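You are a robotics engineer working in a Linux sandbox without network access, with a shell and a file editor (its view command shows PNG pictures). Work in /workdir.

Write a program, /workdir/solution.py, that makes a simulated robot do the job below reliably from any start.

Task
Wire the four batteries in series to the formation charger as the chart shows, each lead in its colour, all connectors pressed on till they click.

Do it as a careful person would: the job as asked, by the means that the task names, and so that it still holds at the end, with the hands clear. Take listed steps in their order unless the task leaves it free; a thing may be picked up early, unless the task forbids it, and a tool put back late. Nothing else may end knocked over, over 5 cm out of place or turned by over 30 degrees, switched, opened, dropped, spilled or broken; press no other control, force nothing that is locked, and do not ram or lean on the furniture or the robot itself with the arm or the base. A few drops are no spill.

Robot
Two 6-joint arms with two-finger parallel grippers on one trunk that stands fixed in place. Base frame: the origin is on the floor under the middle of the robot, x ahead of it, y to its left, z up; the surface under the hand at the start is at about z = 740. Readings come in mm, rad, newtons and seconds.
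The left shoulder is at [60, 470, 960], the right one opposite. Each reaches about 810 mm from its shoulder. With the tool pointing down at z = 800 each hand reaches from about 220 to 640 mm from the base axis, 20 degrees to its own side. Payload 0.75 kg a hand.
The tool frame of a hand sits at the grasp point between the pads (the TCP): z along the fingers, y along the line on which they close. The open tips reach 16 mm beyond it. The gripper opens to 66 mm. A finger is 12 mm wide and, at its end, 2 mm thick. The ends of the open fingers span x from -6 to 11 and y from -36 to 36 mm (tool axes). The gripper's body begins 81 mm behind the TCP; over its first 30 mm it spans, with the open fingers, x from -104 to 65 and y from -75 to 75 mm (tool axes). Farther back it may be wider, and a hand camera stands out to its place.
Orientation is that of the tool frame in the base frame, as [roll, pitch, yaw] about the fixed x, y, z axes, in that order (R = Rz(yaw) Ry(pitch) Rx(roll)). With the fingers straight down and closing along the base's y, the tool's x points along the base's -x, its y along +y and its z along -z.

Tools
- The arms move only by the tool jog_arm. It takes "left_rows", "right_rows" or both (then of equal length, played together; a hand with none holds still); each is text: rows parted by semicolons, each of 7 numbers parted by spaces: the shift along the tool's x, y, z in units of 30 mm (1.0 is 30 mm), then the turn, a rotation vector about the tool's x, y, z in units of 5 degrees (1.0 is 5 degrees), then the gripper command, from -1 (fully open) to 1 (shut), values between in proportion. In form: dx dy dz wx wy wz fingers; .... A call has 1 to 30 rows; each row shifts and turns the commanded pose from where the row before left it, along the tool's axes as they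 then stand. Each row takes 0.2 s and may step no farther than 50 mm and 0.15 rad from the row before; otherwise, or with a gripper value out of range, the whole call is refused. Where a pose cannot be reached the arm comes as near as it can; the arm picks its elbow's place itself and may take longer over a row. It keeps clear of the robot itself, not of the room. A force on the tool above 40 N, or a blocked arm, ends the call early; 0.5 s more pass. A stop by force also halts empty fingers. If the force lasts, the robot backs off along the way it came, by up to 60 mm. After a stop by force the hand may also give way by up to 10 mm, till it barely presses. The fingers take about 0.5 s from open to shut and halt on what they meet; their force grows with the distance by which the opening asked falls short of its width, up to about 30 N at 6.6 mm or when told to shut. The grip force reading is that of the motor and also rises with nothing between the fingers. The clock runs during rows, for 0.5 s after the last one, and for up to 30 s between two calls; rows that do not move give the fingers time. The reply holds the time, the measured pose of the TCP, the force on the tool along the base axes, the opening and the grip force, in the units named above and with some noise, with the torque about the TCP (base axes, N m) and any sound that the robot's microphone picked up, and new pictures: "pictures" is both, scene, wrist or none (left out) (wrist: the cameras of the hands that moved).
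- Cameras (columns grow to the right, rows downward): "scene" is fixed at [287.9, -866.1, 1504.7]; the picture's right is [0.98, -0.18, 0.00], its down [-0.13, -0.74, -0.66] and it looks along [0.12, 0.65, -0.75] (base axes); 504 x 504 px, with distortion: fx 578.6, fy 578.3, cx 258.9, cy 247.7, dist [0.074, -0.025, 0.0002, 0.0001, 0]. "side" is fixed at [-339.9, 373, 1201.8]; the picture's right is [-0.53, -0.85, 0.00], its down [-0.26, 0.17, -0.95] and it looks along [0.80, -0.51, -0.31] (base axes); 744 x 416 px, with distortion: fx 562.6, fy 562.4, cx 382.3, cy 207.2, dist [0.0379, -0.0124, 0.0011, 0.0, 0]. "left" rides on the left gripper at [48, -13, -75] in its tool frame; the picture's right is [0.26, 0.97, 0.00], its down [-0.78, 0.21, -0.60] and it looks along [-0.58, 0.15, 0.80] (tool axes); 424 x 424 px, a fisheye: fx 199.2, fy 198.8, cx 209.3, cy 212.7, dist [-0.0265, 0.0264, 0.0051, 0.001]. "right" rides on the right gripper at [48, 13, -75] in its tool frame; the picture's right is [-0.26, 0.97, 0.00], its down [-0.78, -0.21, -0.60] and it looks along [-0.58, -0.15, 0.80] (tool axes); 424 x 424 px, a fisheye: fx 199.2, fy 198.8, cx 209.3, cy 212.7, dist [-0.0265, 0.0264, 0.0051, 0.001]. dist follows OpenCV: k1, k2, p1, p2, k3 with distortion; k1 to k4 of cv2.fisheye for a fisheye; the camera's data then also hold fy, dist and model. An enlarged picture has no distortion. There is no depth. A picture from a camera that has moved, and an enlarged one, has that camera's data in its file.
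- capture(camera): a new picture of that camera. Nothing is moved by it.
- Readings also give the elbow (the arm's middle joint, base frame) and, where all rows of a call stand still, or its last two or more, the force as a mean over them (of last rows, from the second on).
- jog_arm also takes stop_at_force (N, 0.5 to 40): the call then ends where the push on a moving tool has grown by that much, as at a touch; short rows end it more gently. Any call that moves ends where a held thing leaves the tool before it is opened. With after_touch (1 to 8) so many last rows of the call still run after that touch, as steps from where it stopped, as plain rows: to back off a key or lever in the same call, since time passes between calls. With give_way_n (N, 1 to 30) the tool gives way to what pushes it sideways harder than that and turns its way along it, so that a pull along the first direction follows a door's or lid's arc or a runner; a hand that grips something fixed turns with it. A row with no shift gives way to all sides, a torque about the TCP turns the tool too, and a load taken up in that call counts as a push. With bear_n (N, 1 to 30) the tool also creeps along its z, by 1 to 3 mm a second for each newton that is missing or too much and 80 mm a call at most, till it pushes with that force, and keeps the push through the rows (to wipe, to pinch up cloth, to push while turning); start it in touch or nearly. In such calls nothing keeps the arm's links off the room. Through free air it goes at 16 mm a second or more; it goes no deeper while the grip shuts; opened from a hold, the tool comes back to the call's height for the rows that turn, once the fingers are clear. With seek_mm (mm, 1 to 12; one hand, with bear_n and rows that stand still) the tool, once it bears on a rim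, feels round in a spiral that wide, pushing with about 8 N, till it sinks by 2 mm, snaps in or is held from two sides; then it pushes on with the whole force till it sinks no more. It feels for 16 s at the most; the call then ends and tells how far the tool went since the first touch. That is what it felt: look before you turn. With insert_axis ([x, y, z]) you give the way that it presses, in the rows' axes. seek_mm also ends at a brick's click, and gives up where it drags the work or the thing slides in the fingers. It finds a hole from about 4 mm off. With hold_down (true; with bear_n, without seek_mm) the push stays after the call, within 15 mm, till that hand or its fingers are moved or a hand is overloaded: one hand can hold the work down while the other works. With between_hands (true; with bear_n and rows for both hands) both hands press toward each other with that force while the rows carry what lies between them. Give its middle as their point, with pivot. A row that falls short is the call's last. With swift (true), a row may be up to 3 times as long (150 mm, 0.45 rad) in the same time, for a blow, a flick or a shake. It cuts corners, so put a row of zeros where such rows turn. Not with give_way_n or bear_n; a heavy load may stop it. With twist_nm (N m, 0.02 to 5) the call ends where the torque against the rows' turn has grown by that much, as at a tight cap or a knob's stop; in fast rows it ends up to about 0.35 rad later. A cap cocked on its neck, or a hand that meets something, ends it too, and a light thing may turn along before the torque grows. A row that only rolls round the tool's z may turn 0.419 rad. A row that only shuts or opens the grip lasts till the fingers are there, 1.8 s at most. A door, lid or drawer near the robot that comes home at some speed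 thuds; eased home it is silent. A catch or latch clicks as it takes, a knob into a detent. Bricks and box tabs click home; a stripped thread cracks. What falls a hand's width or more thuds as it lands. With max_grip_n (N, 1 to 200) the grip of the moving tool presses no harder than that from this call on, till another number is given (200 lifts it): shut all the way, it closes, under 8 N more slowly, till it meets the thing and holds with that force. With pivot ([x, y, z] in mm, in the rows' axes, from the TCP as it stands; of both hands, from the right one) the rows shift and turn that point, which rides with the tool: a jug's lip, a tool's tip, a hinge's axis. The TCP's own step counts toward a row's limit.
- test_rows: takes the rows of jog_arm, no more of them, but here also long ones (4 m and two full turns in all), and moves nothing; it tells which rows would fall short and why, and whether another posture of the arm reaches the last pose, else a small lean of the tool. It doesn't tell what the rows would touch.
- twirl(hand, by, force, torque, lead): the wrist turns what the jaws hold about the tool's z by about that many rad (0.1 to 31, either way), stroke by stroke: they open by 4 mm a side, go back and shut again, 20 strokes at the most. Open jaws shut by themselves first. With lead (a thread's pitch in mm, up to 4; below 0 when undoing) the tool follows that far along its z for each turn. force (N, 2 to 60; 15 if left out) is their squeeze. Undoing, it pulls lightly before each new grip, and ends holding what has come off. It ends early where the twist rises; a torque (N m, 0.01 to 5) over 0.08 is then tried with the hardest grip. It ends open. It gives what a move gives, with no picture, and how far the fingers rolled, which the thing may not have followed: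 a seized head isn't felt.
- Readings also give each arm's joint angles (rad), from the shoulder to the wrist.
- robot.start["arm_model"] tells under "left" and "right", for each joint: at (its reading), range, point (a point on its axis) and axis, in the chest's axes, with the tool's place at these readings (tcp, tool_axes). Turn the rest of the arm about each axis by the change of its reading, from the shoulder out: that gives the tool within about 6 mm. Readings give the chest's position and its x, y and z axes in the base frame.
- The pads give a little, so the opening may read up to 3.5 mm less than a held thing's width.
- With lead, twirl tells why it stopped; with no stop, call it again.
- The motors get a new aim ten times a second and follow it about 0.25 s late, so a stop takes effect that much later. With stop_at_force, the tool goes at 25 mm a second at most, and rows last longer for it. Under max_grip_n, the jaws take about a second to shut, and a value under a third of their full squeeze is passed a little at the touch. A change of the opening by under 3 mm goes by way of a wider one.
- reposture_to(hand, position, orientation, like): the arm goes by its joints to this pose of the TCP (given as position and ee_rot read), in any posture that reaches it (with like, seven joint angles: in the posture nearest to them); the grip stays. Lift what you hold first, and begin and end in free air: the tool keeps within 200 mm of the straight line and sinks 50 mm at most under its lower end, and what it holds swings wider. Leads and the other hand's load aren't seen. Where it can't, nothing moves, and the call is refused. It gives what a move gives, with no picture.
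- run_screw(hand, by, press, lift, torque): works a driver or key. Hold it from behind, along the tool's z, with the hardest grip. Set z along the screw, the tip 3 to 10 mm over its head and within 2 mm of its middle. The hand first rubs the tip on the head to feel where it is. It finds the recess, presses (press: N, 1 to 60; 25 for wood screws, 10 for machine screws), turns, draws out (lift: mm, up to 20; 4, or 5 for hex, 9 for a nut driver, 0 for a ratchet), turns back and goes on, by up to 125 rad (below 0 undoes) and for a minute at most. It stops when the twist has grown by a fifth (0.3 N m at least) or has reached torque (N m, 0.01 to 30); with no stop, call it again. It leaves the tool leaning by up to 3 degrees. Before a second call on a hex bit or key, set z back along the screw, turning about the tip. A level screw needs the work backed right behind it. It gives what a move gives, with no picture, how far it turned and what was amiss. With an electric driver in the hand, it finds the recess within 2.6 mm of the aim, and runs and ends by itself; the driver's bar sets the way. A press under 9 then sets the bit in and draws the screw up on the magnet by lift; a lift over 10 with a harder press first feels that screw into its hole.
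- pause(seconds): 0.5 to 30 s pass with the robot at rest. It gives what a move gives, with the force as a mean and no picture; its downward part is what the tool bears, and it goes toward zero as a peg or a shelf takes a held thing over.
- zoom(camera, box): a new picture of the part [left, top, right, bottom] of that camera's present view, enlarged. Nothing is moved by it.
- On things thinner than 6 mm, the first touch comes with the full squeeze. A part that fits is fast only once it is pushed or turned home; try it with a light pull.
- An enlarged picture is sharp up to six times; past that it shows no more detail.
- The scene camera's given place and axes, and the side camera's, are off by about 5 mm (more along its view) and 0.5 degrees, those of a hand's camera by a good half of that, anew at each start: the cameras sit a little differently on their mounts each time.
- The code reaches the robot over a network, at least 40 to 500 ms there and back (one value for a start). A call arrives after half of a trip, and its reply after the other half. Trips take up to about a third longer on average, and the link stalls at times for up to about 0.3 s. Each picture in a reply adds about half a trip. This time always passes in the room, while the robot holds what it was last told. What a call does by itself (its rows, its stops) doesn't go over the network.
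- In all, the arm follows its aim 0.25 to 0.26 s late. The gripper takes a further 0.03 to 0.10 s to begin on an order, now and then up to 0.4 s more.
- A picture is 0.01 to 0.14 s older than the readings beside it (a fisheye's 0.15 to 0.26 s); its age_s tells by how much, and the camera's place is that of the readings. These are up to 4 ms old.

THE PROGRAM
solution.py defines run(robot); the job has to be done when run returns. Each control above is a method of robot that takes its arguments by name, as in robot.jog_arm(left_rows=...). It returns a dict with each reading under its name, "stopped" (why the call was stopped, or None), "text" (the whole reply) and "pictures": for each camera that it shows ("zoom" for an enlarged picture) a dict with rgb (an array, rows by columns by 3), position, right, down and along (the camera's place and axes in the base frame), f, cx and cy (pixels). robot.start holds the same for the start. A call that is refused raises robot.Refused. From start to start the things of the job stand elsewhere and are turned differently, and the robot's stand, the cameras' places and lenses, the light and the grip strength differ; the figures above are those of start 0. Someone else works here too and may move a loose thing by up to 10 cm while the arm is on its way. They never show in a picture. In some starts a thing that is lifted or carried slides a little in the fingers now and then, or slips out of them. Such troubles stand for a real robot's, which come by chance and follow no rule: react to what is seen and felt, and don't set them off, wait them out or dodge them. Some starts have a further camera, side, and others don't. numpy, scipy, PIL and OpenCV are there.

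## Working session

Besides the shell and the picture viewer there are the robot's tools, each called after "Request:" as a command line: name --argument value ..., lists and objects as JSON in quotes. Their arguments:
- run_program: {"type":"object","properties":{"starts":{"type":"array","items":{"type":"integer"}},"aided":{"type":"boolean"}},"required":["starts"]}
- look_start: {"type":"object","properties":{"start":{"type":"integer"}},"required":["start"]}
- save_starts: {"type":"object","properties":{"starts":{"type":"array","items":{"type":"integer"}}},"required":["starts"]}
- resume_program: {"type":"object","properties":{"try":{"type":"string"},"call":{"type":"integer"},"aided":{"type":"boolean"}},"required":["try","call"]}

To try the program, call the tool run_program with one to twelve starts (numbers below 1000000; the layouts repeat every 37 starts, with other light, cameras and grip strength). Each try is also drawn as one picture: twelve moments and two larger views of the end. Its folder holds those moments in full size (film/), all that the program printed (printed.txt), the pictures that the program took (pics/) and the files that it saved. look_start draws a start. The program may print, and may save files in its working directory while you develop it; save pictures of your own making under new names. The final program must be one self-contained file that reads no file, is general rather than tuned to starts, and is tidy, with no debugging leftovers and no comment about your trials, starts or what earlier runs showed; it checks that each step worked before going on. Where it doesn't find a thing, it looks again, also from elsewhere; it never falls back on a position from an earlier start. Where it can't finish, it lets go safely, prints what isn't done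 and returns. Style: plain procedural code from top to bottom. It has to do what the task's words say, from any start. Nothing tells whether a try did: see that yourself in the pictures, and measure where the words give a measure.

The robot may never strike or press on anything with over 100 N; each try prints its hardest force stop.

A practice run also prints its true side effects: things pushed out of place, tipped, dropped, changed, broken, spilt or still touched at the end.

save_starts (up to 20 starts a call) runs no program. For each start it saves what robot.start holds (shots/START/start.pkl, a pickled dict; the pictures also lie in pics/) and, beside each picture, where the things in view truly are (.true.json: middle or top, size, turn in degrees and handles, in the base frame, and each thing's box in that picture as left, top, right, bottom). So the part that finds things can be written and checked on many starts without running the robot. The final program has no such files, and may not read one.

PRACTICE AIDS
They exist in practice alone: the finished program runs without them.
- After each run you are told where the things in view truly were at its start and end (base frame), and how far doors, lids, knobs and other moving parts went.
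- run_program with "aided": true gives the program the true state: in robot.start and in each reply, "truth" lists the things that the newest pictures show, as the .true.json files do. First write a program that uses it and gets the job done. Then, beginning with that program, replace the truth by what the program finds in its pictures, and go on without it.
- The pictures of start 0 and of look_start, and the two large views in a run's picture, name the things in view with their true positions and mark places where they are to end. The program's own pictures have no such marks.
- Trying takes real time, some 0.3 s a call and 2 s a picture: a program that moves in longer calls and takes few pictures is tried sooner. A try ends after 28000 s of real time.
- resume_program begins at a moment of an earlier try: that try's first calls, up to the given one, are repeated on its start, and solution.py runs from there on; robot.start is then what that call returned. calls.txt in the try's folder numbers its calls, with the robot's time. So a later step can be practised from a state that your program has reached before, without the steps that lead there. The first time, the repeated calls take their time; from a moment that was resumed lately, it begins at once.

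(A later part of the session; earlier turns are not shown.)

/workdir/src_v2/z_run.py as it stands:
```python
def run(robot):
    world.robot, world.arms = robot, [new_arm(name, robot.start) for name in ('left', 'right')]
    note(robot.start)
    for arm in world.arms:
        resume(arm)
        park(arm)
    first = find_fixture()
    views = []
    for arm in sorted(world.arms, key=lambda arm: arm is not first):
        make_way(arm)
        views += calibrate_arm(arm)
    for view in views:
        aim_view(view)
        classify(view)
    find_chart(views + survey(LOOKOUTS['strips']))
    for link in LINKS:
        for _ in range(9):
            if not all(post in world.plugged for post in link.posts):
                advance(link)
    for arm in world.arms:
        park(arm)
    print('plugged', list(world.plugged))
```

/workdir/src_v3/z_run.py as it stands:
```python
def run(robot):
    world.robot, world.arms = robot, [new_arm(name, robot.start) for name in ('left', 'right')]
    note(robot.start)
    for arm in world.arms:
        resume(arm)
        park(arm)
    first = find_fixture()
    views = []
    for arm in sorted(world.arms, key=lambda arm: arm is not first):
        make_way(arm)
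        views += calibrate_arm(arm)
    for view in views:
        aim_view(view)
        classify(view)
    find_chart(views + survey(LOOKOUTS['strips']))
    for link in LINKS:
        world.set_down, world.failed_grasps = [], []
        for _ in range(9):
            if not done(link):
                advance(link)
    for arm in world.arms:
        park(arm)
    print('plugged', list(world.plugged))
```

```bash
cd /workdir && cat src/e_act.py
```

```text
# ---------------------------------------------------------------- handling

def holds(arm):
    return abs(world.reply[arm.name + '_width'] - 2 * RADIUS + 1) < 2.2


def centred(held):
    """A connector's pose in the tool's frame, as the shut fingers leave it."""
    axis = held[:3, 2]
    R = Rotation.from_rotvec(np.cross(axis, unit(axis * (1, 0, 1)))).as_matrix() @ held[:3, :3]
    pinched = place(held, (0, 0, (PINCH - held[:3, 3]) @ axis))
    return pose(pinched * (1, 0, 1) - R[:, 2] * ((PINCH - held[:3, 3]) @ axis), R)


def take(arm, connector, grasp):
    """Shuts the fingers on a connector; gives its pose in the tool's frame, or None."""
    goal = connector.pose @ grasp
    stand_off = next((T for T in (shifted(goal @ pose((0, 0, -50)), rise * UP) for rise in (30, 15)) if slack(arm, solve(arm, T)) > 0), goal @ pose((0, 0, -50)))
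    world.failed_grasps.append(goal)
    make_way(arm)
    arm.opening = PICK_OPENING
    if not (travel(arm, solve(arm, stand_off), 25) and glide(arm, goal @ pose((0, 0, -50))) and glide(arm, goal @ pose((0, 0, -27)), rest=2)):
        return None
    seen = connector.pose if connector.post else last_look(arm, connector)
    if seen is not None:
        goal = seen @ grasp
        settle(arm, goal @ pose((0, 0, -22)), PINCH, 1.0)
        glide(arm, goal @ pose((0, 0, -3)), 6)
        if norm(tool(arm)[:3, 3] - goal[:3, 3]) < 8 and settle(arm, goal, PINCH, 0.6) < 2:
            grip(arm, 0, 5)
            if holds(arm):
                return centred(inverse(tool(arm)) @ seen)
    let_go(arm)
    return None


def lift(arm):
    """Lifts what the fingers have taken; lets go if it doesn't come along."""
    if glide(arm, shifted(tool(arm), 32 * UP), 8, force=0) and holds(arm):
        world.failed_grasps.pop()
        return True
    let_go(arm)
    return False


def let_go(arm):
    """Opens the fingers and draws the hand back."""
    grip(arm, PICK_OPENING, 4)
    start = tool(arm)
    for back, rise in ((50, 0), (35, 10), (20, 25), (0, 40)):
        if glide(arm, shifted(start @ pose((0, 0, -back)), rise * UP), 10):
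            break
    glide(arm, shifted(tool(arm), 30 * UP), 20)


def reach_with(arm, q, point, target):
    """Sets the first three of these joint angles so that a point of the tool comes to `target`."""
    q = q.copy()
    for _ in range(8):
        at = place(forward(arm, q), point)
        J = (place(forward(arm, q[:, None] + 1e-4 * np.eye(6)[:3]), point) - at[:, None]) / 1e-4
        step = np.linalg.solve(J @ np.swapaxes(J, 1, 2) + 50 * np.eye(3), J @ (target - at)[..., None])[..., 0]
        q[:, :3] = np.clip(q[:, :3] + np.clip(step, -0.3, 0.3), (JOINT_LOW + arm.offset)[:3], (JOINT_HIGH + arm.offset)[:3])
    return q


def load_clearance(arm, q, held, post=None):
    """The least gap between the room and the arm with the connector that it holds."""
    T = forward(arm, q)
    points = place(T @ held, [(0, 0, 6), (0, 0, 27)])
    load = np.minimum(room_distance(points, post), loose_distance(points)).min(-1) - 12
    return np.minimum(np.minimum(body_clearance(arm, q, post) - 4, finger_clearance(T, 2 * RADIUS, post)), load)


def carry(arm, held, goal, anchor, post=None, vias=()):
    """Takes the held connector to the tool pose `goal`, clear of everything and within its cable's length of `anchor`.

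    The cable's root goes by way of `vias`; the wrist turns at the first of them, where the cable hangs down from the hand.
    """
    ends, point = np.array([joints(arm), solve(arm, goal)]), place(held, CABLE_HANGS)
    a, b = place(forward(arm, ends), point)
    paths = [(6.0 * bool(vias) + 0.015 * norm(b - a), np.vstack([ends[:1], straight(arm, goal)]))]
    for height in (0, 805, 877, 892, 912, 935, 965):
        over_a, over_b = (shifted_to(p, max(height, p[2])) for p in (a, b))
        for penalty, detour in [(0.5, [])] if not vias else [(0.5, [vias[0], *vias]), (0.5 + 0.04 * norm(vias[0] - a) + 4, [])]:
            corners, leg = np.array([a, over_a, *detour, over_b, b]), 2 if detour else 1
            part = np.linspace(0, len(corners) - 1, 16 * len(corners) - 15)
            line = np.column_stack([np.interp(part, np.arange(len(corners)), column) for column in corners.T])
            for choice, window in enumerate(((leg, leg + 1), (leg - 0.7, leg + 0.7), (leg + 0.3, len(corners) - 1.9))):
                q = reach_with(arm, ends[0] + ramp(part, *window)[:, None] * (ends[1] - ends[0]), point, line)
                short = norm(place(forward(arm, q), point) - line).max()
                paths.append((penalty + 0.3 * choice + 0.02 * short + 0.015 * norm(np.diff(corners, axis=0)).sum(), np.vstack([q[:-1], ends[1:]])))
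    best = None
    for cost, q in paths:
        if slack(arm, q).min() > -0.08 and abs(np.diff(q, axis=0)).max() < 0.6 and (best is None or cost < best[0]):
            gaps, line = load_clearance(arm, q, held, post), place(forward(arm, q), point)
            needed = np.minimum(12, np.minimum(gaps[0] + 0.15 * norm(line - a), gaps[-1] + 0.15 * norm(line - b)))
            stretch = cable_needed(anchor, line) if anchor is not None else np.zeros(1)
            cost += 2 * max((needed - gaps).max(), 0) + 0.5 * max(stretch.max() - max(stretch[0], stretch[-1], CABLE_LENGTH - 10), 0)
            if best is None or cost < best[0]:
                best = cost, q, gaps.min() - min(gaps[0], gaps[-1], 2)
    return best is not None and best[2] > -2 and follow(arm, best[1], 20.0, rest=2) and holds(arm)


def show_pose(arm, held, anchor, goal):
    """A tool pose, if possible on the way to `goal`, at which the hand's camera sees bare table behind the held connector."""
    now, point = tool(arm), place(held, (0, 0, HEIGHT / 2))
    here = place(now, point)
    x, y, z, pitch, roll, yaw = combinations(*[[0, -30, 30, -70, 70, -120, 120]] * 2, [790, 830, 880], [0, -0.4, 0.4], [0, -0.4, 0.4], [0, -0.7, 0.7])
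    R, spots = turn(2, yaw) @ now[:3, :3] @ turn(1, pitch) @ turn(0, roll), np.column_stack([here[0] + x, here[1] + y, z])
    T = pose(spots - R @ point, R)
    cameras, q = place(T, arm.mount[:3, 3]), solve(arm, T)
    stretch = np.maximum(cable_needed(anchor, spots) - max(CABLE_LENGTH - 15, cable_needed(anchor, here[None])[0]), 0)
    cost = 0.002 * (norm(spots - here) + norm(spots - goal)) + 0.25 * (abs(pitch) + abs(roll) + abs(yaw)) + 0.04 * stretch
    others = np.vstack([np.zeros((1, 3))] + [np.vstack([other.middle, *([] if other.cable is None else other.cable)]) for other in world.loose])
    for across in np.array([(0, 0, 0), (22, 0, 8), (-22, 0, -8), (0, 16, 0), (0, -16, 0)]):
        way = unit(place(T, point + across) - cameras)
        ground = cameras + way * ((TABLE + 5 - cameras[:, 2]) / np.minimum(way[:, 2], -1e-3))[:, None]
        local = place(inverse(world.fixture), ground)[:, :2]
        bare = np.isinf(fixture_range(cameras, way)) & np.all((local > BENCH[0]) & (local < (220, BENCH[1][1])), -1)
        cost += 0.6 * ~bare + 0.12 * (cKDTree(others).query(ground)[0] < 18)
    cost[slack(arm, q) < 0.05] = np.inf
    chosen = np.argsort(cost)[:400]
    cost = cost[chosen] + shortfall(np.nan_to_num(load_clearance(arm, q[chosen], held)), 14, 7)
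    return T[chosen[cost.argmin()]] if np.isfinite(cost.min()) else now


def lower_on_post(arm, post, heading, held):
    """Lets the held connector feel its way on to the post; gives the tool's pose on the seat, or None after lifting it off again."""
    seated, mouth, clicks = seat_pose(post, heading) @ inverse(held), held[:3, 3], world.clicks
    for height in (10, 6, 3):
        creep(arm, shifted(seated, (POST_TOP - SEAT + height) * UP), mouth)
    if settle(arm, shifted(seated, (POST_TOP - SEAT + 3) * UP), mouth, 1.6) < 4:
        lower = forward(arm, solve(arm, shifted(tool(arm), -5 * UP)) - arm.offset)
        axis = unit((inverse(forward(arm, arm.read)) @ lower)[:3, 3])
        note(world.robot.jog_arm(**{arm.name + '_rows': '0 0 0 0 0 0 1;0 0 0 0 0 0 1'}, bear_n=7, seek_mm=7, insert_axis=axis.tolist()))
        arm.aim, arm.way, arm.lead = arm.read, np.zeros(6), np.zeros(6)
        off = place(tool(arm), mouth) - place(seated, mouth)
        if world.clicks > clicks or (norm(off[:2]) < 6 and off[2] < 8):
            return shifted(seated, off * (1, 1, 0) * min(1, 2 / (norm(off[:2]) + 0.01)))
    for _ in range(6):
        if place(tool(arm), mouth)[2] < POST_TOP + 12:
            glide(arm, shifted(tool(arm), 7 * UP), 4)
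    return None


def bear_down(arm, seated, forces):
    """Presses harder and harder till a click is heard or the tool sinks under its pose `seated`."""
    clicks = world.clicks
    for force in forces:
        depth = tool(arm)[2, 3] - seated[2, 3]
        if world.clicks > clicks or depth < -5:
            break
        if not follow(arm, [solve(arm, shifted(seated, (depth - 0.5) * UP))], rest=2, force=force):
            break
    follow(arm, [joints(arm)], force=4)


def press_top(arm, post):
    """Presses a connector that sits loose on its post home with the shut fingertips."""
    G = grasp_pose(0, np.radians([0, 12, -12, 24, -24]), HEIGHT + 3.5)
    cost, q = seat_costs(arm, post, G)
    kind, heading = np.unravel_index((cost + 0.1 * np.nan_to_num(abs(q - joints(arm)).max(-1))).argmin(), cost.shape)
    seated, clicks = seat_pose(post, HEADINGS[heading]) @ G[kind], world.clicks
    arm.opening = 0
    if np.isfinite(cost.min()) and travel(arm, solve(arm, shifted(seated, 35 * UP)), 20):
        glide(arm, shifted(seated, 20 * UP), 8)
        settle(arm, shifted(seated, 14 * UP), PINCH, 1.0)
        glide(arm, shifted(seated, 2 * UP), 3, force=2)
        if world.clicks == clicks:
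            bear_down(arm, seated, (7, 12, 17, 22, 27, 31))
        glide(arm, shifted(tool(arm), 45 * UP), 12)


def set_down(arm, held, link, post, anchor):
    """Puts the held connector on the table so that it can be plugged on `post` from there, and lets go."""
    for goal in resting_poses(arm, held, anchor, post)[:6] if holds(arm) else ():
        vias = [anchor + 170 * UP] if abs(solve(arm, goal) - joints(arm))[5] > 1.6 else []
        if carry(arm, held, shifted(goal, 18 * UP), anchor, vias=vias):
            glide(arm, shifted(goal, 4 * UP), 6)
            creep(arm, goal, PINCH)
            break
        if not holds(arm):
            break
    for end in ends_on(link):
        end.far_end = shifted_to(place(tool(arm) @ held, (0, 0, HEIGHT / 2)), TABLE + RADIUS)
    let_go(arm)


def choose_heading(arm, held, link, post, anchor):
    """The best heading of the boot on `post`, and the tool's pose over the post for it."""
    cost, q = (value[0] for value in seat_costs(arm, post, inverse(held)[None]))
    cost = cost + boot_costs(link, post, anchor) + 0.05 * np.nan_to_num(abs(q[:, 5] - joints(arm)[5]))
    heading = HEADINGS[cost.argmin()]
    return heading, seat_pose(post, heading, POST_TOP + 16) @ inverse(held) if np.isfinite(cost.min()) else None


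def lay(arm, held, link, post, source, spot):
    """Lifts the held connector till its lead's other end, now at `source`, hangs free, and lowers that end on to `spot`."""
    hover, point = choose_heading(arm, held, link, post, spot)[1], place(held, CABLE_HANGS)
    if hover is None:
        return False
    track = np.vstack([np.linspace(place(tool(arm), point), source, 20), np.linspace(source, spot, 20)])
    height = CABLE_LENGTH + (945 if fixture_distance(shifted_to(track, TABLE + RADIUS)).min() < 3 else 825)
    q = reach_with(arm, solve(arm, hover)[None], point, spot[None] + (CABLE_LENGTH + 5) * UP)[0]
    return carry(arm, held, forward(arm, q), None, vias=[shifted_to(source, height), shifted_to(spot, height)])


def plug(arm, held, link, post, anchor):
    """Puts the held connector on `post` and presses it home; its lead's other end is at `anchor`."""
    for attempt in range(4):
        if attempt and holds(arm):
            carry(arm, held, show_pose(arm, held, anchor, seat_pose(post, 0, POST_TOP + 25)[:3, 3]), anchor)
            held = look_in_hand(arm, link.colour, held)
        heading, hover = choose_heading(arm, held, link, post, anchor)
        vias = [anchor + 175 * UP, place(seat_pose(post, heading), (85, 0, 70))] if ends_on(link) else []
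        if hover is None or not holds(arm) or not carry(arm, held, hover, anchor, post, vias):
            break
        clicks = world.clicks
        seated = lower_on_post(arm, post, heading, held)
        if seated is not None:
            if world.clicks == clicks:
                bear_down(arm, seated, (8, 12, 16, 19))
            world.plugged[post] = connector_at(seat_pose(post, heading), link.colour, post, far_end=anchor, bystanders=[other.middle for other in world.loose])
            let_go(arm)
            for _ in range(2):
                if world.clicks == clicks:
                    press_top(arm, post)
            world.plugged[post].clicked = world.clicks > clicks
            return
    set_down(arm, held, link, post, anchor)
```

```bash
cd /workdir && cat src/f_job.py src/z_run.py
```

```text
# ---------------------------------------------------------------- the job

def done(link):
    return sum(end.clicked for end in ends_on(link)) == 2


def count_loose(colour):
    return sum(2 - len(ends_on(link)) for link in LINKS if link.colour == colour)


def observe(colour):
    """Finds the loose connectors of a colour, and their cables; looks farther while some are missing."""
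    near, far = ('right', 'left') if colour == 'black' else ('left', 'right')
    views, count = [], count_loose(colour)
    for stage, side in enumerate((near, 'strips', far)):
        views += survey(LOOKOUTS[side])
        world.loose = []
        found = find_connectors(views, colour, count, [753])
        if stage and len(found) < count:
            found = find_connectors(views, colour, count, [753, 775, 795, 815])
        if len(found) == count:
            break
    for other in COLOURS:
        if other != colour and count_loose(other) and (stage or 'black' not in (colour, other)):
            find_connectors(views, other, count_loose(other), [753])
    for name in {connector.colour for connector in world.loose}:
        pair_up(views, name)
    return found


def mismatch(connector, end):
    """What speaks against a connector being on the lead of a plugged `end`: it isn't where that was left, or it was there before."""
    if end.post is None:
        return 0.0
    return min((norm(connector.middle - end.far_end) / 35) ** 2, 12) - 6 + 10 * any(norm(connector.middle - spot) < 7 for spot in end.bystanders)


def pair_up(views, colour):
    """Gives each loose connector of a colour its lead's other end, how sure that is, and the course of its cable."""
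    loose = [connector for connector in world.loose if connector.colour == colour]
    ends = loose + [ends_on(link)[0] for link in LINKS if link.colour == colour and len(ends_on(link)) == 1]
    cables = trace_cables(views, colour, ends) if len(ends) > 1 else {}
    ways = sorted((sum(cables[one, other][0] + mismatch(ends[one], ends[other]) - 24 for one, other in pairs), pairs)
                  for pairs in pairings(list(range(len(ends))), count_loose(colour) - len(loose)))
    for pair in ways[0][1]:
        cost, course = cables[pair]
        for one, other in (pair, pair[::-1]):
            ends[one].partner = ends[other]
            ends[one].sureness = min([total - ways[0][0] for total, pairs in ways if pair not in pairs], default=99)
            ends[one].cable = np.linspace(course[:-1], course[1:], 3, endpoint=False).reshape(-1, 3) if cost < 15 else None


def check_posts():
    """Looks at the posts from above, and strikes off the connectors whose posts show bare."""
    marks = [tuple(mark[:2]) for match in filter(None, map(match_posts, survey(LOOKOUTS['posts']))) for mark in match.marks]
    world.plugged = {post: end for post, end in world.plugged.items() if marks.count(POSTS[post]) < 2}


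def best_option(link, connectors):
    """The best choice of connector, arm, grasp and post for the next end of a link; None if there is no way."""
    posts, kinds, options = [post for post in link.posts if post not in world.plugged], grasps(), []
    for arm in world.arms:
        picks = [(connector, pick_costs(arm, connector, kinds)) for connector in connectors if norm(connector.middle - arm.shoulder) < 780]
        for post in posts if picks else ():
            seats = seat_costs(arm, post, kinds.poses[0, kinds.direct])
            for connector, pick in picks:
                anchor, rest = (ends_on(link)[0].middle, 0.0) if ends_on(link) else choose_spot(arm, link, post, connector)
                moving = np.inf if connector.post else 3.5 + 0.7 * min(link.setbacks, MOST_SETBACKS)
                cost, grasp, direct = best_grasp(kinds, pick, seats, boot_costs(link, post, anchor), moving)
                options.append(Record(cost=cost, rest=rest, arm=arm, connector=connector, post=post, grasp=grasp, direct=direct, anchor=anchor))
    return min((option for option in options if option.cost < 11), key=lambda option: option.cost + option.rest, default=None)


def deliver(link, option, held, source):
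    """Plugs the held connector or lays it where it can be plugged from; a first end's partner is fetched from `source` before."""
    arm, anchor = option.arm, option.anchor if ends_on(link) else source
    if option.direct and not ends_on(link):
        world.tried.append(option.anchor)
        link.setbacks = 0
        if lay(arm, held, link, option.post, source, option.anchor):
            anchor = option.anchor
    (plug if option.direct else set_down)(arm, held, link, option.post, anchor)


def advance(link):
    """Looks for the next end of a link on the table, takes it and delivers it."""
    connectors = observe(link.colour)
    if ends_on(link):
        connectors = [connector for connector in connectors if connector.partner is ends_on(link)[0] and connector.sureness > 5]
    else:
        connectors = [connector for connector in connectors if connector.partner is None or connector.partner.post is None]
    option = best_option(link, connectors)
    if option is None:
        link.setbacks += MOST_SETBACKS
        return
    connector = option.connector
    for end in ends_on(link):
        end.far_end = connector.middle
    option = best_option(link, [connector]) if examine(option.arm, connector) else None
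    link.setbacks += 1 if option else 2
    world.tried.append(connector.middle)
    held = option and take(option.arm, connector, option.grasp)
    if held is not None and lift(option.arm):
        world.loose = [other for other in world.loose if other is not connector]
        deliver(link, option, held, (connector.partner or connector).middle)


def replug(link, end):
    """Pulls an end off its post and plugs it anew: it hasn't clicked, or its lead's other end can't be had where it lies."""
    del world.plugged[end.post]
    option, pops = best_option(link, [end]), world.pops
    held = option and take(option.arm, end, option.grasp)
    if held is not None and lift(option.arm):
        deliver(link, option, held, end.far_end)
        return
    world.plugged[end.post], link.setbacks = end, MOST_SETBACKS - 1
    if held is not None:
        end.clicked = world.pops == pops
    check_posts()


def wire(link):
    """Works on a link till both its ends have clicked or the tries are used up."""
    world.loose, world.tried, world.failed_grasps = [], [], []
    for _ in range(12):
        ends, pops = sorted(ends_on(link), key=lambda end: end.clicked), world.pops
        if done(link):
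            return
        link.spots = link.spots or {post: laying_spots(link, post) for post in link.posts}
        if ends and (not ends[0].clicked or link.setbacks >= MOST_SETBACKS):
            replug(link, ends[0])
        else:
            advance(link)
            if world.pops > pops:
                check_posts()


def set_up(robot):
    """Finds the batteries, calibrates both arms and finds the chart; tells whether that worked."""
    world.robot, world.arms = robot, [new_arm(name, robot.start) for name in ('left', 'right')]
    note(robot.start)
    for arm in world.arms:
        resume(arm)
        park(arm)
    first, views = find_fixture() or find_fixture(), []
    for arm in sorted(world.arms, key=lambda arm: arm is not first):
        make_way(arm)
        more = first and (calibrate_arm(arm) or calibrate_arm(arm))
        if not more:
            return False
        views += more
    for view in views:
        aim_view(view)
        classify(view)
    find_chart(views + survey(LOOKOUTS['strips']))
    return True


def run(robot):
    if set_up(robot):
        observe('blue')
        charger_links = sorted(LINKS[:2], key=lambda link: covering(link, [other for other in world.loose if other.colour != link.colour]))
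        for _ in range(3):
            for link in charger_links + LINKS[2:]:
                wire(link)
            check_posts()
            if all(map(done, LINKS)):
                break
    for arm in world.arms:
        park(arm)
    for link in LINKS:
        if not done(link):
            print(f'Not done: the {link.colour} lead from {link.posts[0]} to {link.posts[1]}.')
```

```bash
cd /workdir && cat src/c_see.py
```

```text
# ---------------------------------------------------------------- seeing

def ramp(value, low, high):
    return np.clip((value - low) / (high - low), 0, 1)


def hand_mask(view):
    """The pixels that show the hand itself, or lie outside the fisheye's circle."""
    hand = np.zeros(view.rgb.shape[:2], np.uint8)
    local = place(inverse(view.pose) @ view.tool, finger_points(view.width, 0.8)).reshape(2, len(FINGER_DEPTHS), 6, 3)
    for finger in local:
        for part in zip(finger, finger[1:]):
            if np.vstack(part)[:, 2].min() > 1:
                cv2.fillConvexPoly(hand, cv2.convexHull(np.clip(pixels(view, np.vstack(part)), -9000, 9000).round().astype(np.int32)), 255)
    if view.fisheye is not None:
        v, u = np.indices(hand.shape)
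        hand[(np.hypot(u - view.middle[0], v - view.middle[1]) > 1.02 * view.focal[0]) | (v > view.middle[1] + 0.7 * view.focal[1])] = 255
    return hand


def classify(view):
    """Adds maps to a picture: of the hand, of what lies behind each pixel, and from 0 to 255 of the colours."""
    origin, uv = view.pose[:3, 3], np.indices(view.rgb.shape[:2])[::-1].transpose(1, 2, 0)
    view.hand = hand_mask(view)
    view.reach = np.minimum(fixture_range(origin, rays(view, uv)), 5000).astype(np.float32)
    ground = place(inverse(world.fixture), on_level(view, uv, TABLE))[..., :2]
    bare = (view.reach == 5000) & np.all((ground > BENCH[0]) & (ground < BENCH[1]), -1)
    view.bare = 255 * cv2.erode(bare.astype(np.uint8), np.ones((3, 3)))
    rgb = view.rgb.astype(np.float32)
    smooth = cv2.GaussianBlur(rgb, (0, 0), 1.2)
    table = smooth[bare & (view.hand == 0) & (ground[..., 0] < 220)]
    if len(table) > 3000:
        view.arm.table_colour = np.median(table[table[:, 1] >= np.percentile(table[:, 1], 55)], axis=0)
    r, g, b = np.moveaxis((rgb if view.fisheye is not None else smooth) / view.arm.table_colour, 2, 0)
    tint = np.moveaxis(smooth / view.arm.table_colour, 2, 0)
    greenness = tint[1] - (tint[0] + tint[2]) / 2
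    glare = ramp(greenness / (tint[1] + 0.02), -0.06, -0.11) * ramp(tint[1], 0.85, 0.72) * (abs(tint[0] - tint[2]) < 0.15 * tint[1])
    maps = {'red': ramp((r - g) / (r + g + 0.1), 0.14, 0.36), 'blue': ramp((b - r) / (b + r + 0.1), 0.08, 0.26),
            'black': np.maximum(glare, ramp(np.maximum(g + 2.5 * np.clip(greenness, -0.06, 0.03), np.maximum(r, b) - 0.15), 0.72, 0.42)),
            'table': (abs(tint[0] - tint[1]) < 0.08 * tint[1]) & (abs(tint[2] - tint[1]) < 0.08 * tint[1]) & (g > 0.6),
            'chart': (greenness < -0.08 * tint[1]) & (g > 0.7) & (abs(r - b) < 0.25)}
    view.maps = {name: (255.0 * value).astype(np.uint8) for name, value in maps.items()}
    return view


def sample(image, uv, outside=0):
    """The image's values at these pixels."""
    flat = np.clip(uv, -99, 9999).reshape(-1, 2).astype(np.float32)
    parts = [cv2.remap(image, flat[None, k:k + 30000], None, cv2.INTER_LINEAR, borderValue=outside)[0] for k in range(0, len(flat), 30000)]
    return np.concatenate(parts).reshape(uv.shape[:-1] + image.shape[2:])


def fixture_range(origin, directions):
    """How far rays run before they meet the tray, the batteries or the charger."""
    start, way = place(inverse(world.fixture), origin), directions @ world.fixture[:3, :3] + 1e-9
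    reach = np.full(way.shape[:-1], np.inf)
    for low, high in BLOCKS:
        a, b = (low - start) / way, (high - start) / way
        enter, leave = np.minimum(a, b).max(-1), np.maximum(a, b).min(-1)
        reach = np.where((enter < leave) & (enter > 0), np.minimum(reach, enter), reach)
    return reach


def sightings(view, points):
    """For each point its pixel and distance, whether nothing hides it, and whether bare table lies behind it."""
    local = (points - view.pose[:3, 3]) @ view.pose[:3, :3]
    uv, distance = pixels(view, local), norm(local)
    visible = (sample(view.hand, uv, 255) < 20) & (sample(view.reach, uv) > distance) & (local[..., 2] > 0.3 * distance)
    return uv, distance, visible, sample(view.bare, uv) > 200


def spot_connectors(views, colour, points):
    """The points round which every view shows a lump of this colour as thick as a connector."""
    pro, contra, clear, total = np.zeros((4, len(points)))
    for view in views:
        uv, distance, visible, bare = sightings(view, points)
        mask = ((view.maps[colour] > 110) | (view.hand > 0)).astype(np.uint8)
        size = (sample(cv2.distanceTransform(mask, cv2.DIST_L2, 5), uv) + 0.3) * distance / view.focal[0]
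        visible &= distance < 2.3 * view.focal[0]
        pro += visible & (size >= 6.5)
        contra += visible & (size < 4.5)
        clear += visible & bare & (size >= 6.5) & (size < 17)
        total += visible * np.minimum(size, 11)
    score = np.where((pro >= 2) & (clear >= 1) & (contra <= 0.2 * pro), total / np.maximum(pro + contra, 1) + 0.2 * np.minimum(clear, 5), 0)
    found = []
    while score.max(initial=0) > 0:
        near = norm(points - points[score.argmax()])
        found.append(points[(near < 8) & (score > score.max() - 1)].mean(0))
        score[near < 19] = 0
    return found


def evidence(views, colour, middle, radius, step):
    """Rays round `middle`, how much of the colour each shows, and how much that counts."""
    a, b = combinations(*[np.arange(-radius, radius + 0.1, step)] * 2)
    disc = np.column_stack([a, b])[np.hypot(a, b) <= radius]
    parts = []
    for view in views:
        origin = view.pose[:3, 3]
        across = unit(np.cross(middle - origin, view.pose[:3, 1]))
        points = middle + disc @ np.array([across, unit(np.cross(across, middle - origin))])
        uv, distance, visible, bare = sightings(view, points + 8 * unit(origin - points))
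        shown = sample(view.maps[colour], uv) / 255
        weight = np.where(bare | (colour == 'red'), 1 - 0.35 * shown, 1 - shown) * min(1, 1.2 * view.focal[0] / distance.mean())
        parts.append(np.column_stack([np.broadcast_to(origin, points.shape), unit(points - origin), shown, weight])[visible & (weight > 0.05)])
    parts = np.vstack(parts + [np.zeros((0, 8))])
    for other in world.loose:
        if 17 < norm(other.middle - middle) < 110:
            parts = parts[cylinder_outline(Record(origin=parts[:, :3], way=parts[:, 3:6]), other.middle, other.pose[:3, 2], RADIUS, HEIGHT) > 1.5]
    return Record(origin=parts[:, :3], way=parts[:, 3:6], shown=parts[:, 6], weight=parts[:, 7], step=step)


def cylinder_outline(seen, middle, axis, radius, length):
    """How far each ray passes outside a cylinder's outline."""
    offset = seen.origin - middle
    offset = offset - seen.way * np.einsum('ij,ij->i', offset, seen.way)[:, None]
    cosine = abs(seen.way @ axis)[:, None]
    sine = np.sqrt(np.maximum(1 - cosine ** 2, 1e-8))
    along = abs(offset @ axis)[:, None] / sine
    across = np.sqrt(np.maximum(np.einsum('ij,ij->i', offset, offset)[:, None] - along ** 2, 0))
    angle = np.linspace(0, np.pi / 2, 7)
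    support = length / 2 * sine * np.sin(angle) + radius * np.sqrt(np.cos(angle) ** 2 + (cosine * np.sin(angle)) ** 2)
    return (across * np.cos(angle) + along * np.sin(angle) - support).max(1)


def misfit(seen, T, softness, boot=True):
    """The weighted differences between a connector at the pose T and what the rays show."""
    outside = cylinder_outline(seen, place(T, (0, 0, HEIGHT / 2)), T[:3, 2], RADIUS - 0.2, HEIGHT - 0.2)
    if boot:
        outside = np.minimum(outside, cylinder_outline(seen, place(T, (BOOT_END - 5, 0, BOOT_LEVEL)), T[:3, 0], BOOT_RADIUS, 10))
    return (0.5 - 0.5 * np.tanh(outside / softness) - seen.shown) * seen.weight * seen.step


def refine(seen, T, softness, boot, prior):
    """The pose near T that fits best, and its cost; `prior` gives further residuals for a pose."""
    centre = pose((0, 0, HEIGHT / 2))

    def moved(x):
        return T @ centre @ nudge(x * (1, 1, 1, 0.07, 0.07, 0.07)) @ inverse(centre)

    fit = least_squares(lambda x: np.concatenate([misfit(seen, moved(x), softness, boot), prior(moved(x)), 0.03 * x]),
                        np.zeros(6), max_nfev=14, ftol=1e-4, xtol=1e-3)
    return moved(fit.x), 2 * fit.cost


def on_table(T):
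    """A residual that draws a connector's lowest point to the table, as long as it is near."""
    lowest = place(T, (0, 0, HEIGHT / 2))[2] - HEIGHT / 2 * abs(T[2, 2]) - RADIUS * np.sqrt(max(1 - T[2, 2] ** 2, 0) + 1e-4)
    return [3 * np.arctan((lowest - TABLE) / 2)]


def connector_at(T, colour, post=None, **more):
    return Record(pose=T, middle=place(T, (0, 0, HEIGHT / 2)), colour=colour, post=post, partner=None, cable=None, clutter=None, **more)


def hollowness(views, T, level):
    """From -1 to 1, how surely the pictures show the face of a connector at this level as flat or as having a bore."""
    ring, outward, total = turn(2, HEADINGS[::3])[:, :, 0], np.sign(level - HEIGHT / 2) * T[:3, 2], 0.0
    for view in views:
        way = view.pose[:3, 3] - place(T, (0, 0, level))
        uv, _, visible, _ = sightings(view, place(T, np.vstack([2 * ring, 4.5 * ring, 8.6 * ring]) + level * UP))
        inner, rim = np.split(np.log(sample(view.rgb, uv).sum(-1) + 15.0), [2 * len(ring)])
        contrast, scatter = (np.median(abs(values - np.median(rim))) for values in (inner, rim))
        if visible.all() and norm(way) < 0.5 * view.focal[0] and scatter < max(0.05, min(0.15, 0.5 * contrast)):
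            total += ramp(outward @ unit(way), 0.22, 0.4) * (2 * ramp(contrast, 0.05, 0.17) - 1)
    return np.clip(total, -1, 1)


def fit_connector(views, colour, middle):
    """The connector near `middle`, whether it stands, lies or leans."""
    seen = evidence(views, colour, middle, 28, 2.0)
    if len(seen.shown) < 300:
        return None
    lying = [pose((*middle[:2], max(TABLE + RADIUS, middle[2] - 3)), turn(2, heading) @ turn(1, np.pi / 2)) for heading in np.radians([0, 45, 90, 135])]
    starts = [T @ pose((0, 0, -HEIGHT / 2)) for T in lying + [pose((*middle[:2], max(TABLE + HEIGHT / 2, middle[2])))]]
    T = min((refine(seen, T, 1.8, False, on_table) for T in starts), key=lambda fit: fit[1])[0]
    seen = evidence(views, colour, place(T, (0, 0, HEIGHT / 2)), 26, 1.0)
    T = refine(seen, T, 0.8, False, on_table)[0]
    fits = []
    for end in (T, T @ pose((0, 0, HEIGHT), turn(0, np.pi))):
        rolled = [end @ pose(R=turn(2, angle)) for angle in HEADINGS]
        rolled = [T for T in rolled if place(T, (BOOT_END, 0, BOOT_LEVEL))[2] > TABLE - 1] or rolled
        fit, cost = refine(seen, min(rolled, key=lambda T: np.sum(misfit(seen, T, 0.8) ** 2)), 0.6, True, on_table)
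        fits.append((cost + 20 * (hollowness(views, end, HEIGHT) - hollowness(views, end, 0) + (end[2, 2] < -0.7)), fit))
    T = min(fits, key=lambda fit: fit[0])[1]
    return connector_at(T, colour, flaw=flaw(seen, T), margin=abs(fits[0][0] - fits[1][0]))


def flaw(seen, T):
    """The share of a connector's inside that isn't its colour, plus that of a band round it that is."""
    outside = cylinder_outline(seen, place(T, (0, 0, HEIGHT / 2)), T[:3, 2], RADIUS, HEIGHT)
    inner, band = outside < -1.2, (outside > 1.2) & (outside < 5)
    if inner.sum() * seen.step ** 2 < 150 or band.sum() * seen.step ** 2 < 80:
        return 9.0
    return 4 * np.average(1 - seen.shown[inner], weights=seen.weight[inner]) + np.average(seen.shown[band], weights=seen.weight[band])


def cable_doubt(views, colour, points):
    """From 0 to 1, how much the pictures speak against a cable at each of these points."""
    against, count = 0.1, 0.4
    for view in views:
        uv, distance, visible, bare = sightings(view, points)
        doubt = ramp(sample(view.gaps, uv) * distance / view.focal[0], 0.3, 3.5)
        weight = visible * np.minimum(1, (1.3 * view.focal[0] / distance) ** 2) * np.where(bare | (colour == 'red'), 1, doubt)
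        against, count = against + weight * doubt, count + weight
    return np.where(np.minimum(points[:, 2] - TABLE, fixture_distance(points)) < 0.5, 3.0, against / count)


def trace_cables(views, colour, ends):
    """The cable that fits the pictures best between any two of these connectors: its cost and its course, by pair."""
    for view in views:
        view.gaps = cv2.distanceTransform((view.maps[colour] < 70).astype(np.uint8), cv2.DIST_L2, 5)
    angle = np.radians(np.arange(0, 360, 15))
    rings = [place(end.pose, turn(2, angle) @ (CABLE_ROOT, 0, BOOT_LEVEL)) for end in ends]
    ring_costs = [4 * cable_doubt(views, colour, ring) + 0.6 * (1 - np.cos(angle)) for ring in rings]
    bend, around = (np.append(v, 0) for v in combinations([0.13, 0.3, 0.6], np.radians(np.arange(0, 360, 60))))
    steps, cables = 27, {}
    for first, ring in enumerate(rings):
        root, heading, rise = combinations(np.argsort(ring_costs[first])[:8], np.radians(np.arange(0, 360, 20)), np.radians(np.arange(-60, 90, 20)))
        course, way, cost = ring[root, None], (turn(2, heading) @ turn(1, -rise))[:, :, 0], ring_costs[first][root]
        for count in range(1, steps + 2):
            across, spin = unit(np.cross(way, UP) + 1e-6), (around + count)[:, None, None]
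            ways = (np.cos(bend)[:, None, None] * way
                    + np.sin(bend)[:, None, None] * (np.cos(spin) * across + np.sin(spin) * np.cross(across, way))).reshape(-1, 3)
            parents = np.tile(np.arange(len(way)), len(bend))
            points = course[parents, -1] + CABLE_LENGTH / steps * ways
            inside = np.min([norm(points - end.middle) for end in ends], axis=0) < 13
            costs = cost[parents] + np.repeat(1.6 * bend ** 2, len(way)) + cable_doubt(views, colour, points) + 0.2 * inside
            order = np.argsort(costs)[:5000]
            keep = order[np.sort(np.unique(np.round(np.hstack([points / 4, ways * 1.6])[order]), axis=0, return_index=True)[1])[:600]]
            course, way, cost = np.concatenate([course[parents[keep]], points[keep, None]], 1), ways[keep], costs[keep]
            for second in range(len(ends)) if count >= steps - 1 else ():
                total = cost + (0.25 * np.maximum(norm(course[:, -1, None] - rings[second]) - 4, 0) + ring_costs[second]).min(1)
                pair = min(first, second), max(first, second)
                if second != first and total.min() < cables.get(pair, (np.inf,))[0]:
                    cables[pair] = total.min(), course[total.argmin()]
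    return cables


def pairings(members, singles):
    """All ways to split these into pairs, with up to so many left single."""
    if not members:
        return [[]]
    ways = pairings(members[1:], singles - 1) if singles else []
    return ways + [[(members[0], other)] + rest for other in members[1:] for rest in pairings([m for m in members[1:] if m != other], singles)]


def find_chart(views):
    """Finds the chart's foot: a straight border with table before it and white board behind it."""
    x, y = np.arange(100, 420, 4.0), np.arange(-400, 500, 4.0)
    ground = place(world.fixture, np.column_stack(combinations(x, y, [TABLE])))
    board, table, count = np.zeros((3, len(ground)))
    for view in views:
        uv, _, visible, _ = sightings(view, ground)
        board += visible * sample(view.maps['chart'], uv) / 255
        table += visible * sample(view.maps['table'], uv) / 255
        count += visible
    board, table = ((v / np.maximum(count, 1)).reshape(len(x), len(y)).astype(np.float32) for v in (board, table))
    cx, cy, angle = combinations(np.arange(120, 330, 4.0), np.arange(-150, 250, 10.0), np.radians(np.arange(-30, 31, 2)))
    feet = pose(np.column_stack([cx, cy, 0 * cx]), turn(2, angle))
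    score = 0
    for image, depth in ((board, 7), (table, -7)):
        points = place(feet, [(depth, along, 0) for along in range(-200, 201, 20)])
        score = score + sample(image, (points[..., 1::-1] - (y[0], x[0])) / 4).mean(1)
    if score.max() > 1.1:
        world.chart, world.chart_width = world.fixture @ feet[score.argmax()], 235.0


def best_vantage(arm, target, distances, cost):
    q, sight = vantage_points(arm, target, distances)
    if not len(q):
        return None, np.inf
    costs = cost(sight) + 0.06 * abs(q[:, 3]) + 0.05 * abs(q - joints(arm)).max(1)
    return q[costs.argmin()], costs.min()


def survey(lookouts):
    """Pictures from above of these places of the table, each by the arm that is better placed."""
    views, targets = [], [place(world.fixture, (x, y, TABLE)) for x, y in lookouts]
    plans = []
    for target in targets:
        options = [(arm, *best_vantage(arm, target, [240, 290], lambda sight: sight[:, 2])) for arm in world.arms]
        plans.append(min(options, key=lambda option: option[2] + 0.0003 * norm(target - option[0].shoulder)))
    for arm, q, _ in sorted(plans, key=lambda plan: (plan[0].parked, plan[0].name)):
        make_way(arm)
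        arm.opening = FULL_OPENING
        if q is not None and travel(arm, q):
            views.append(classify(capture(arm)))
    return views


def find_connectors(views, colour, count, heights):
    """Adds up to so many connectors of a colour, with their middles at about these heights, to the loose ones."""
    points = np.vstack([shifted_to(bench_spots(3, 6), height) for height in heights])
    gaps = fixture_distance(points + 3 * UP)
    points = points[(room_distance(points + 3 * UP, posts=False) > 8) & ((points[:, 2] < TABLE + HEIGHT / 2) | (gaps < 50))]
    others = [other for other in world.loose if other.colour != colour]
    found = [connector_at(pose(spot - HEIGHT / 2 * UP), colour, flaw=9.0) for spot in spot_connectors(views, colour, points)[:count + 4]]
    for second_round in (False, True):
        for k, rough in enumerate(found):
            world.loose = others + found
            if not second_round or sum(norm(other.middle - rough.middle) < 55 for other in found) > 1:
                found[k] = fit_connector(views, colour, rough.middle) or rough
        fits, found = sorted(found, key=lambda fit: fit.flaw), []
        for fit in fits:
            if fit.flaw < (1.6 if second_round else 3.0) and all(norm(fit.middle - other.middle) > 18 for other in found):
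                found.append(fit)
    world.loose = others + found[:count]
    return found[:count]


def inspect(arm, connector):
    """Three enlarged pictures of a connector that show it from above and from its ends, if possible with bare table behind it."""
    target = connector.middle
    q, sight = vantage_points(arm, target, [150, 190], room=22)
    cameras = place(forward(arm, q), arm.mount[:3, 3])
    hidden, end_on = np.zeros(len(q)), np.minimum(abs(sight @ connector.pose[:3, 2]), 0.5)
    for offset in ((18, 0, 0), (-18, 0, 0), (0, 18, 0), (0, -18, 0), (0, 0, 18)):
        blocked = fixture_range(cameras, unit(target + offset - cameras))
        hidden += np.where(blocked < norm(target - cameras), 1.0, 0.25 * np.isfinite(blocked))
    views, used = [], []
    while len(used) < 3 and len(q):
        worth = np.minimum(np.min([norm(sight - other) for other in used], axis=0), 0.85) + end_on if used else -sight[:, 2]
        k = np.argmin(0.4 * hidden - worth + 0.1 * abs(q[:, 3]) + 0.08 * abs(q - joints(arm)).max(1))
        used.append(sight[k])
        if travel(arm, q[k], 30):
            views.append(close_up(arm, target, 48))
    return views


def find_clutter(views, connector):
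    """Points round a connector at which the pictures show cables, its own among them, or other connectors."""
    across = np.arange(-35, 36, 2.5)
    points = connector.middle + np.column_stack(combinations(across, across, across[7:-3]))
    pro, contra = np.zeros((2, len(points)))
    for view in views:
        uv, _, visible, bare = sightings(view, points)
        seen = Record(origin=np.broadcast_to(view.pose[:3, 3], points.shape), way=unit(points - view.pose[:3, 3]))
        beside = cylinder_outline(seen, connector.middle, connector.pose[:3, 2], RADIUS, HEIGHT) > 2
        shown = np.max([sample(view.maps[colour], uv) for colour in COLOURS], axis=0) > 110
        pro += visible * np.where(beside, bare & shown, 0.5)
        contra += visible & beside & ~shown
    return points[(pro >= len(views) / 2 + 0.5) & (contra == 0) & (points[:, 2] > TABLE + 1) & (fixture_distance(points) > 3)]


def examine(arm, connector):
    """Improves a connector's pose from close by; tells whether it is still there."""
    make_way(arm)
    arm.opening, views = FULL_OPENING, []
    for _ in range(2):
        views += inspect(arm, connector)
        fit = fit_connector(views, connector.colour, connector.middle)
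        if fit is None or fit.flaw > 1.3 or norm(fit.middle - connector.middle) > 14:
            return False
        connector.pose, connector.middle, connector.flaw = fit.pose, fit.middle, fit.flaw
        if fit.margin > 15:
            break
    connector.clutter = find_clutter(views, connector)
    return True


def last_look(arm, connector):
    """The pose of the connector before the fingers, or None if it is gone."""
    seen = evidence([close_up(arm, connector.middle, 34)], connector.colour, connector.middle, 26, 0.8)
    if len(seen.shown) < 300:
        return connector.pose
    start = inverse(connector.pose)

    def prior(T):
        return np.append(1.5 * (place(T, (0, 0, HEIGHT / 2)) - connector.middle), 60 * Rotation.from_matrix((start @ T)[:3, :3]).as_rotvec())

    T = refine(seen, connector.pose, 0.6, True, prior)[0]
    moved = norm(place(T, (0, 0, HEIGHT / 2)) - connector.middle) > 4
    return None if moved or max(1.8, connector.flaw + 1) < flaw(seen, T) < 9 else T


def look_in_hand(arm, colour, held):
    """The held connector's pose in the tool's frame."""
    now = tool(arm)
    middle = place(now @ held, (0, 0, HEIGHT / 2))
    seen = evidence([close_up(arm, middle, 32)], colour, middle, 28, 0.7)
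    pinch = (0, 0, (PINCH - held[:3, 3]) @ held[:3, 2])

    def prior(T):
        local = inverse(now) @ T
        slid = place(local, pinch) - place(held, pinch)
        spin = Rotation.from_matrix(held[:3, :3].T @ local[:3, :3]).as_rotvec()
        return np.concatenate([[3 * slid[1], 150 * local[1, 2]], 2 * np.arctan(slid[::2] / 2), np.arctan(spin / 0.15)])

    fits = []
    for slide, pivot in ((0, 0), (0, 0.4), (0, -0.4), (5, 0), (-5, 0)):
        start = now @ pose(PINCH, turn(1, pivot)) @ pose(-PINCH) @ held @ pose((0, 0, slide))
        fits.append(refine(seen, refine(seen, start, 1.2, True, prior)[0], 0.4, True, prior))
    T = min(fits, key=lambda fit: fit[1])[0]
    return centred(inverse(now) @ T) if flaw(seen, T) < 1.5 else held
```

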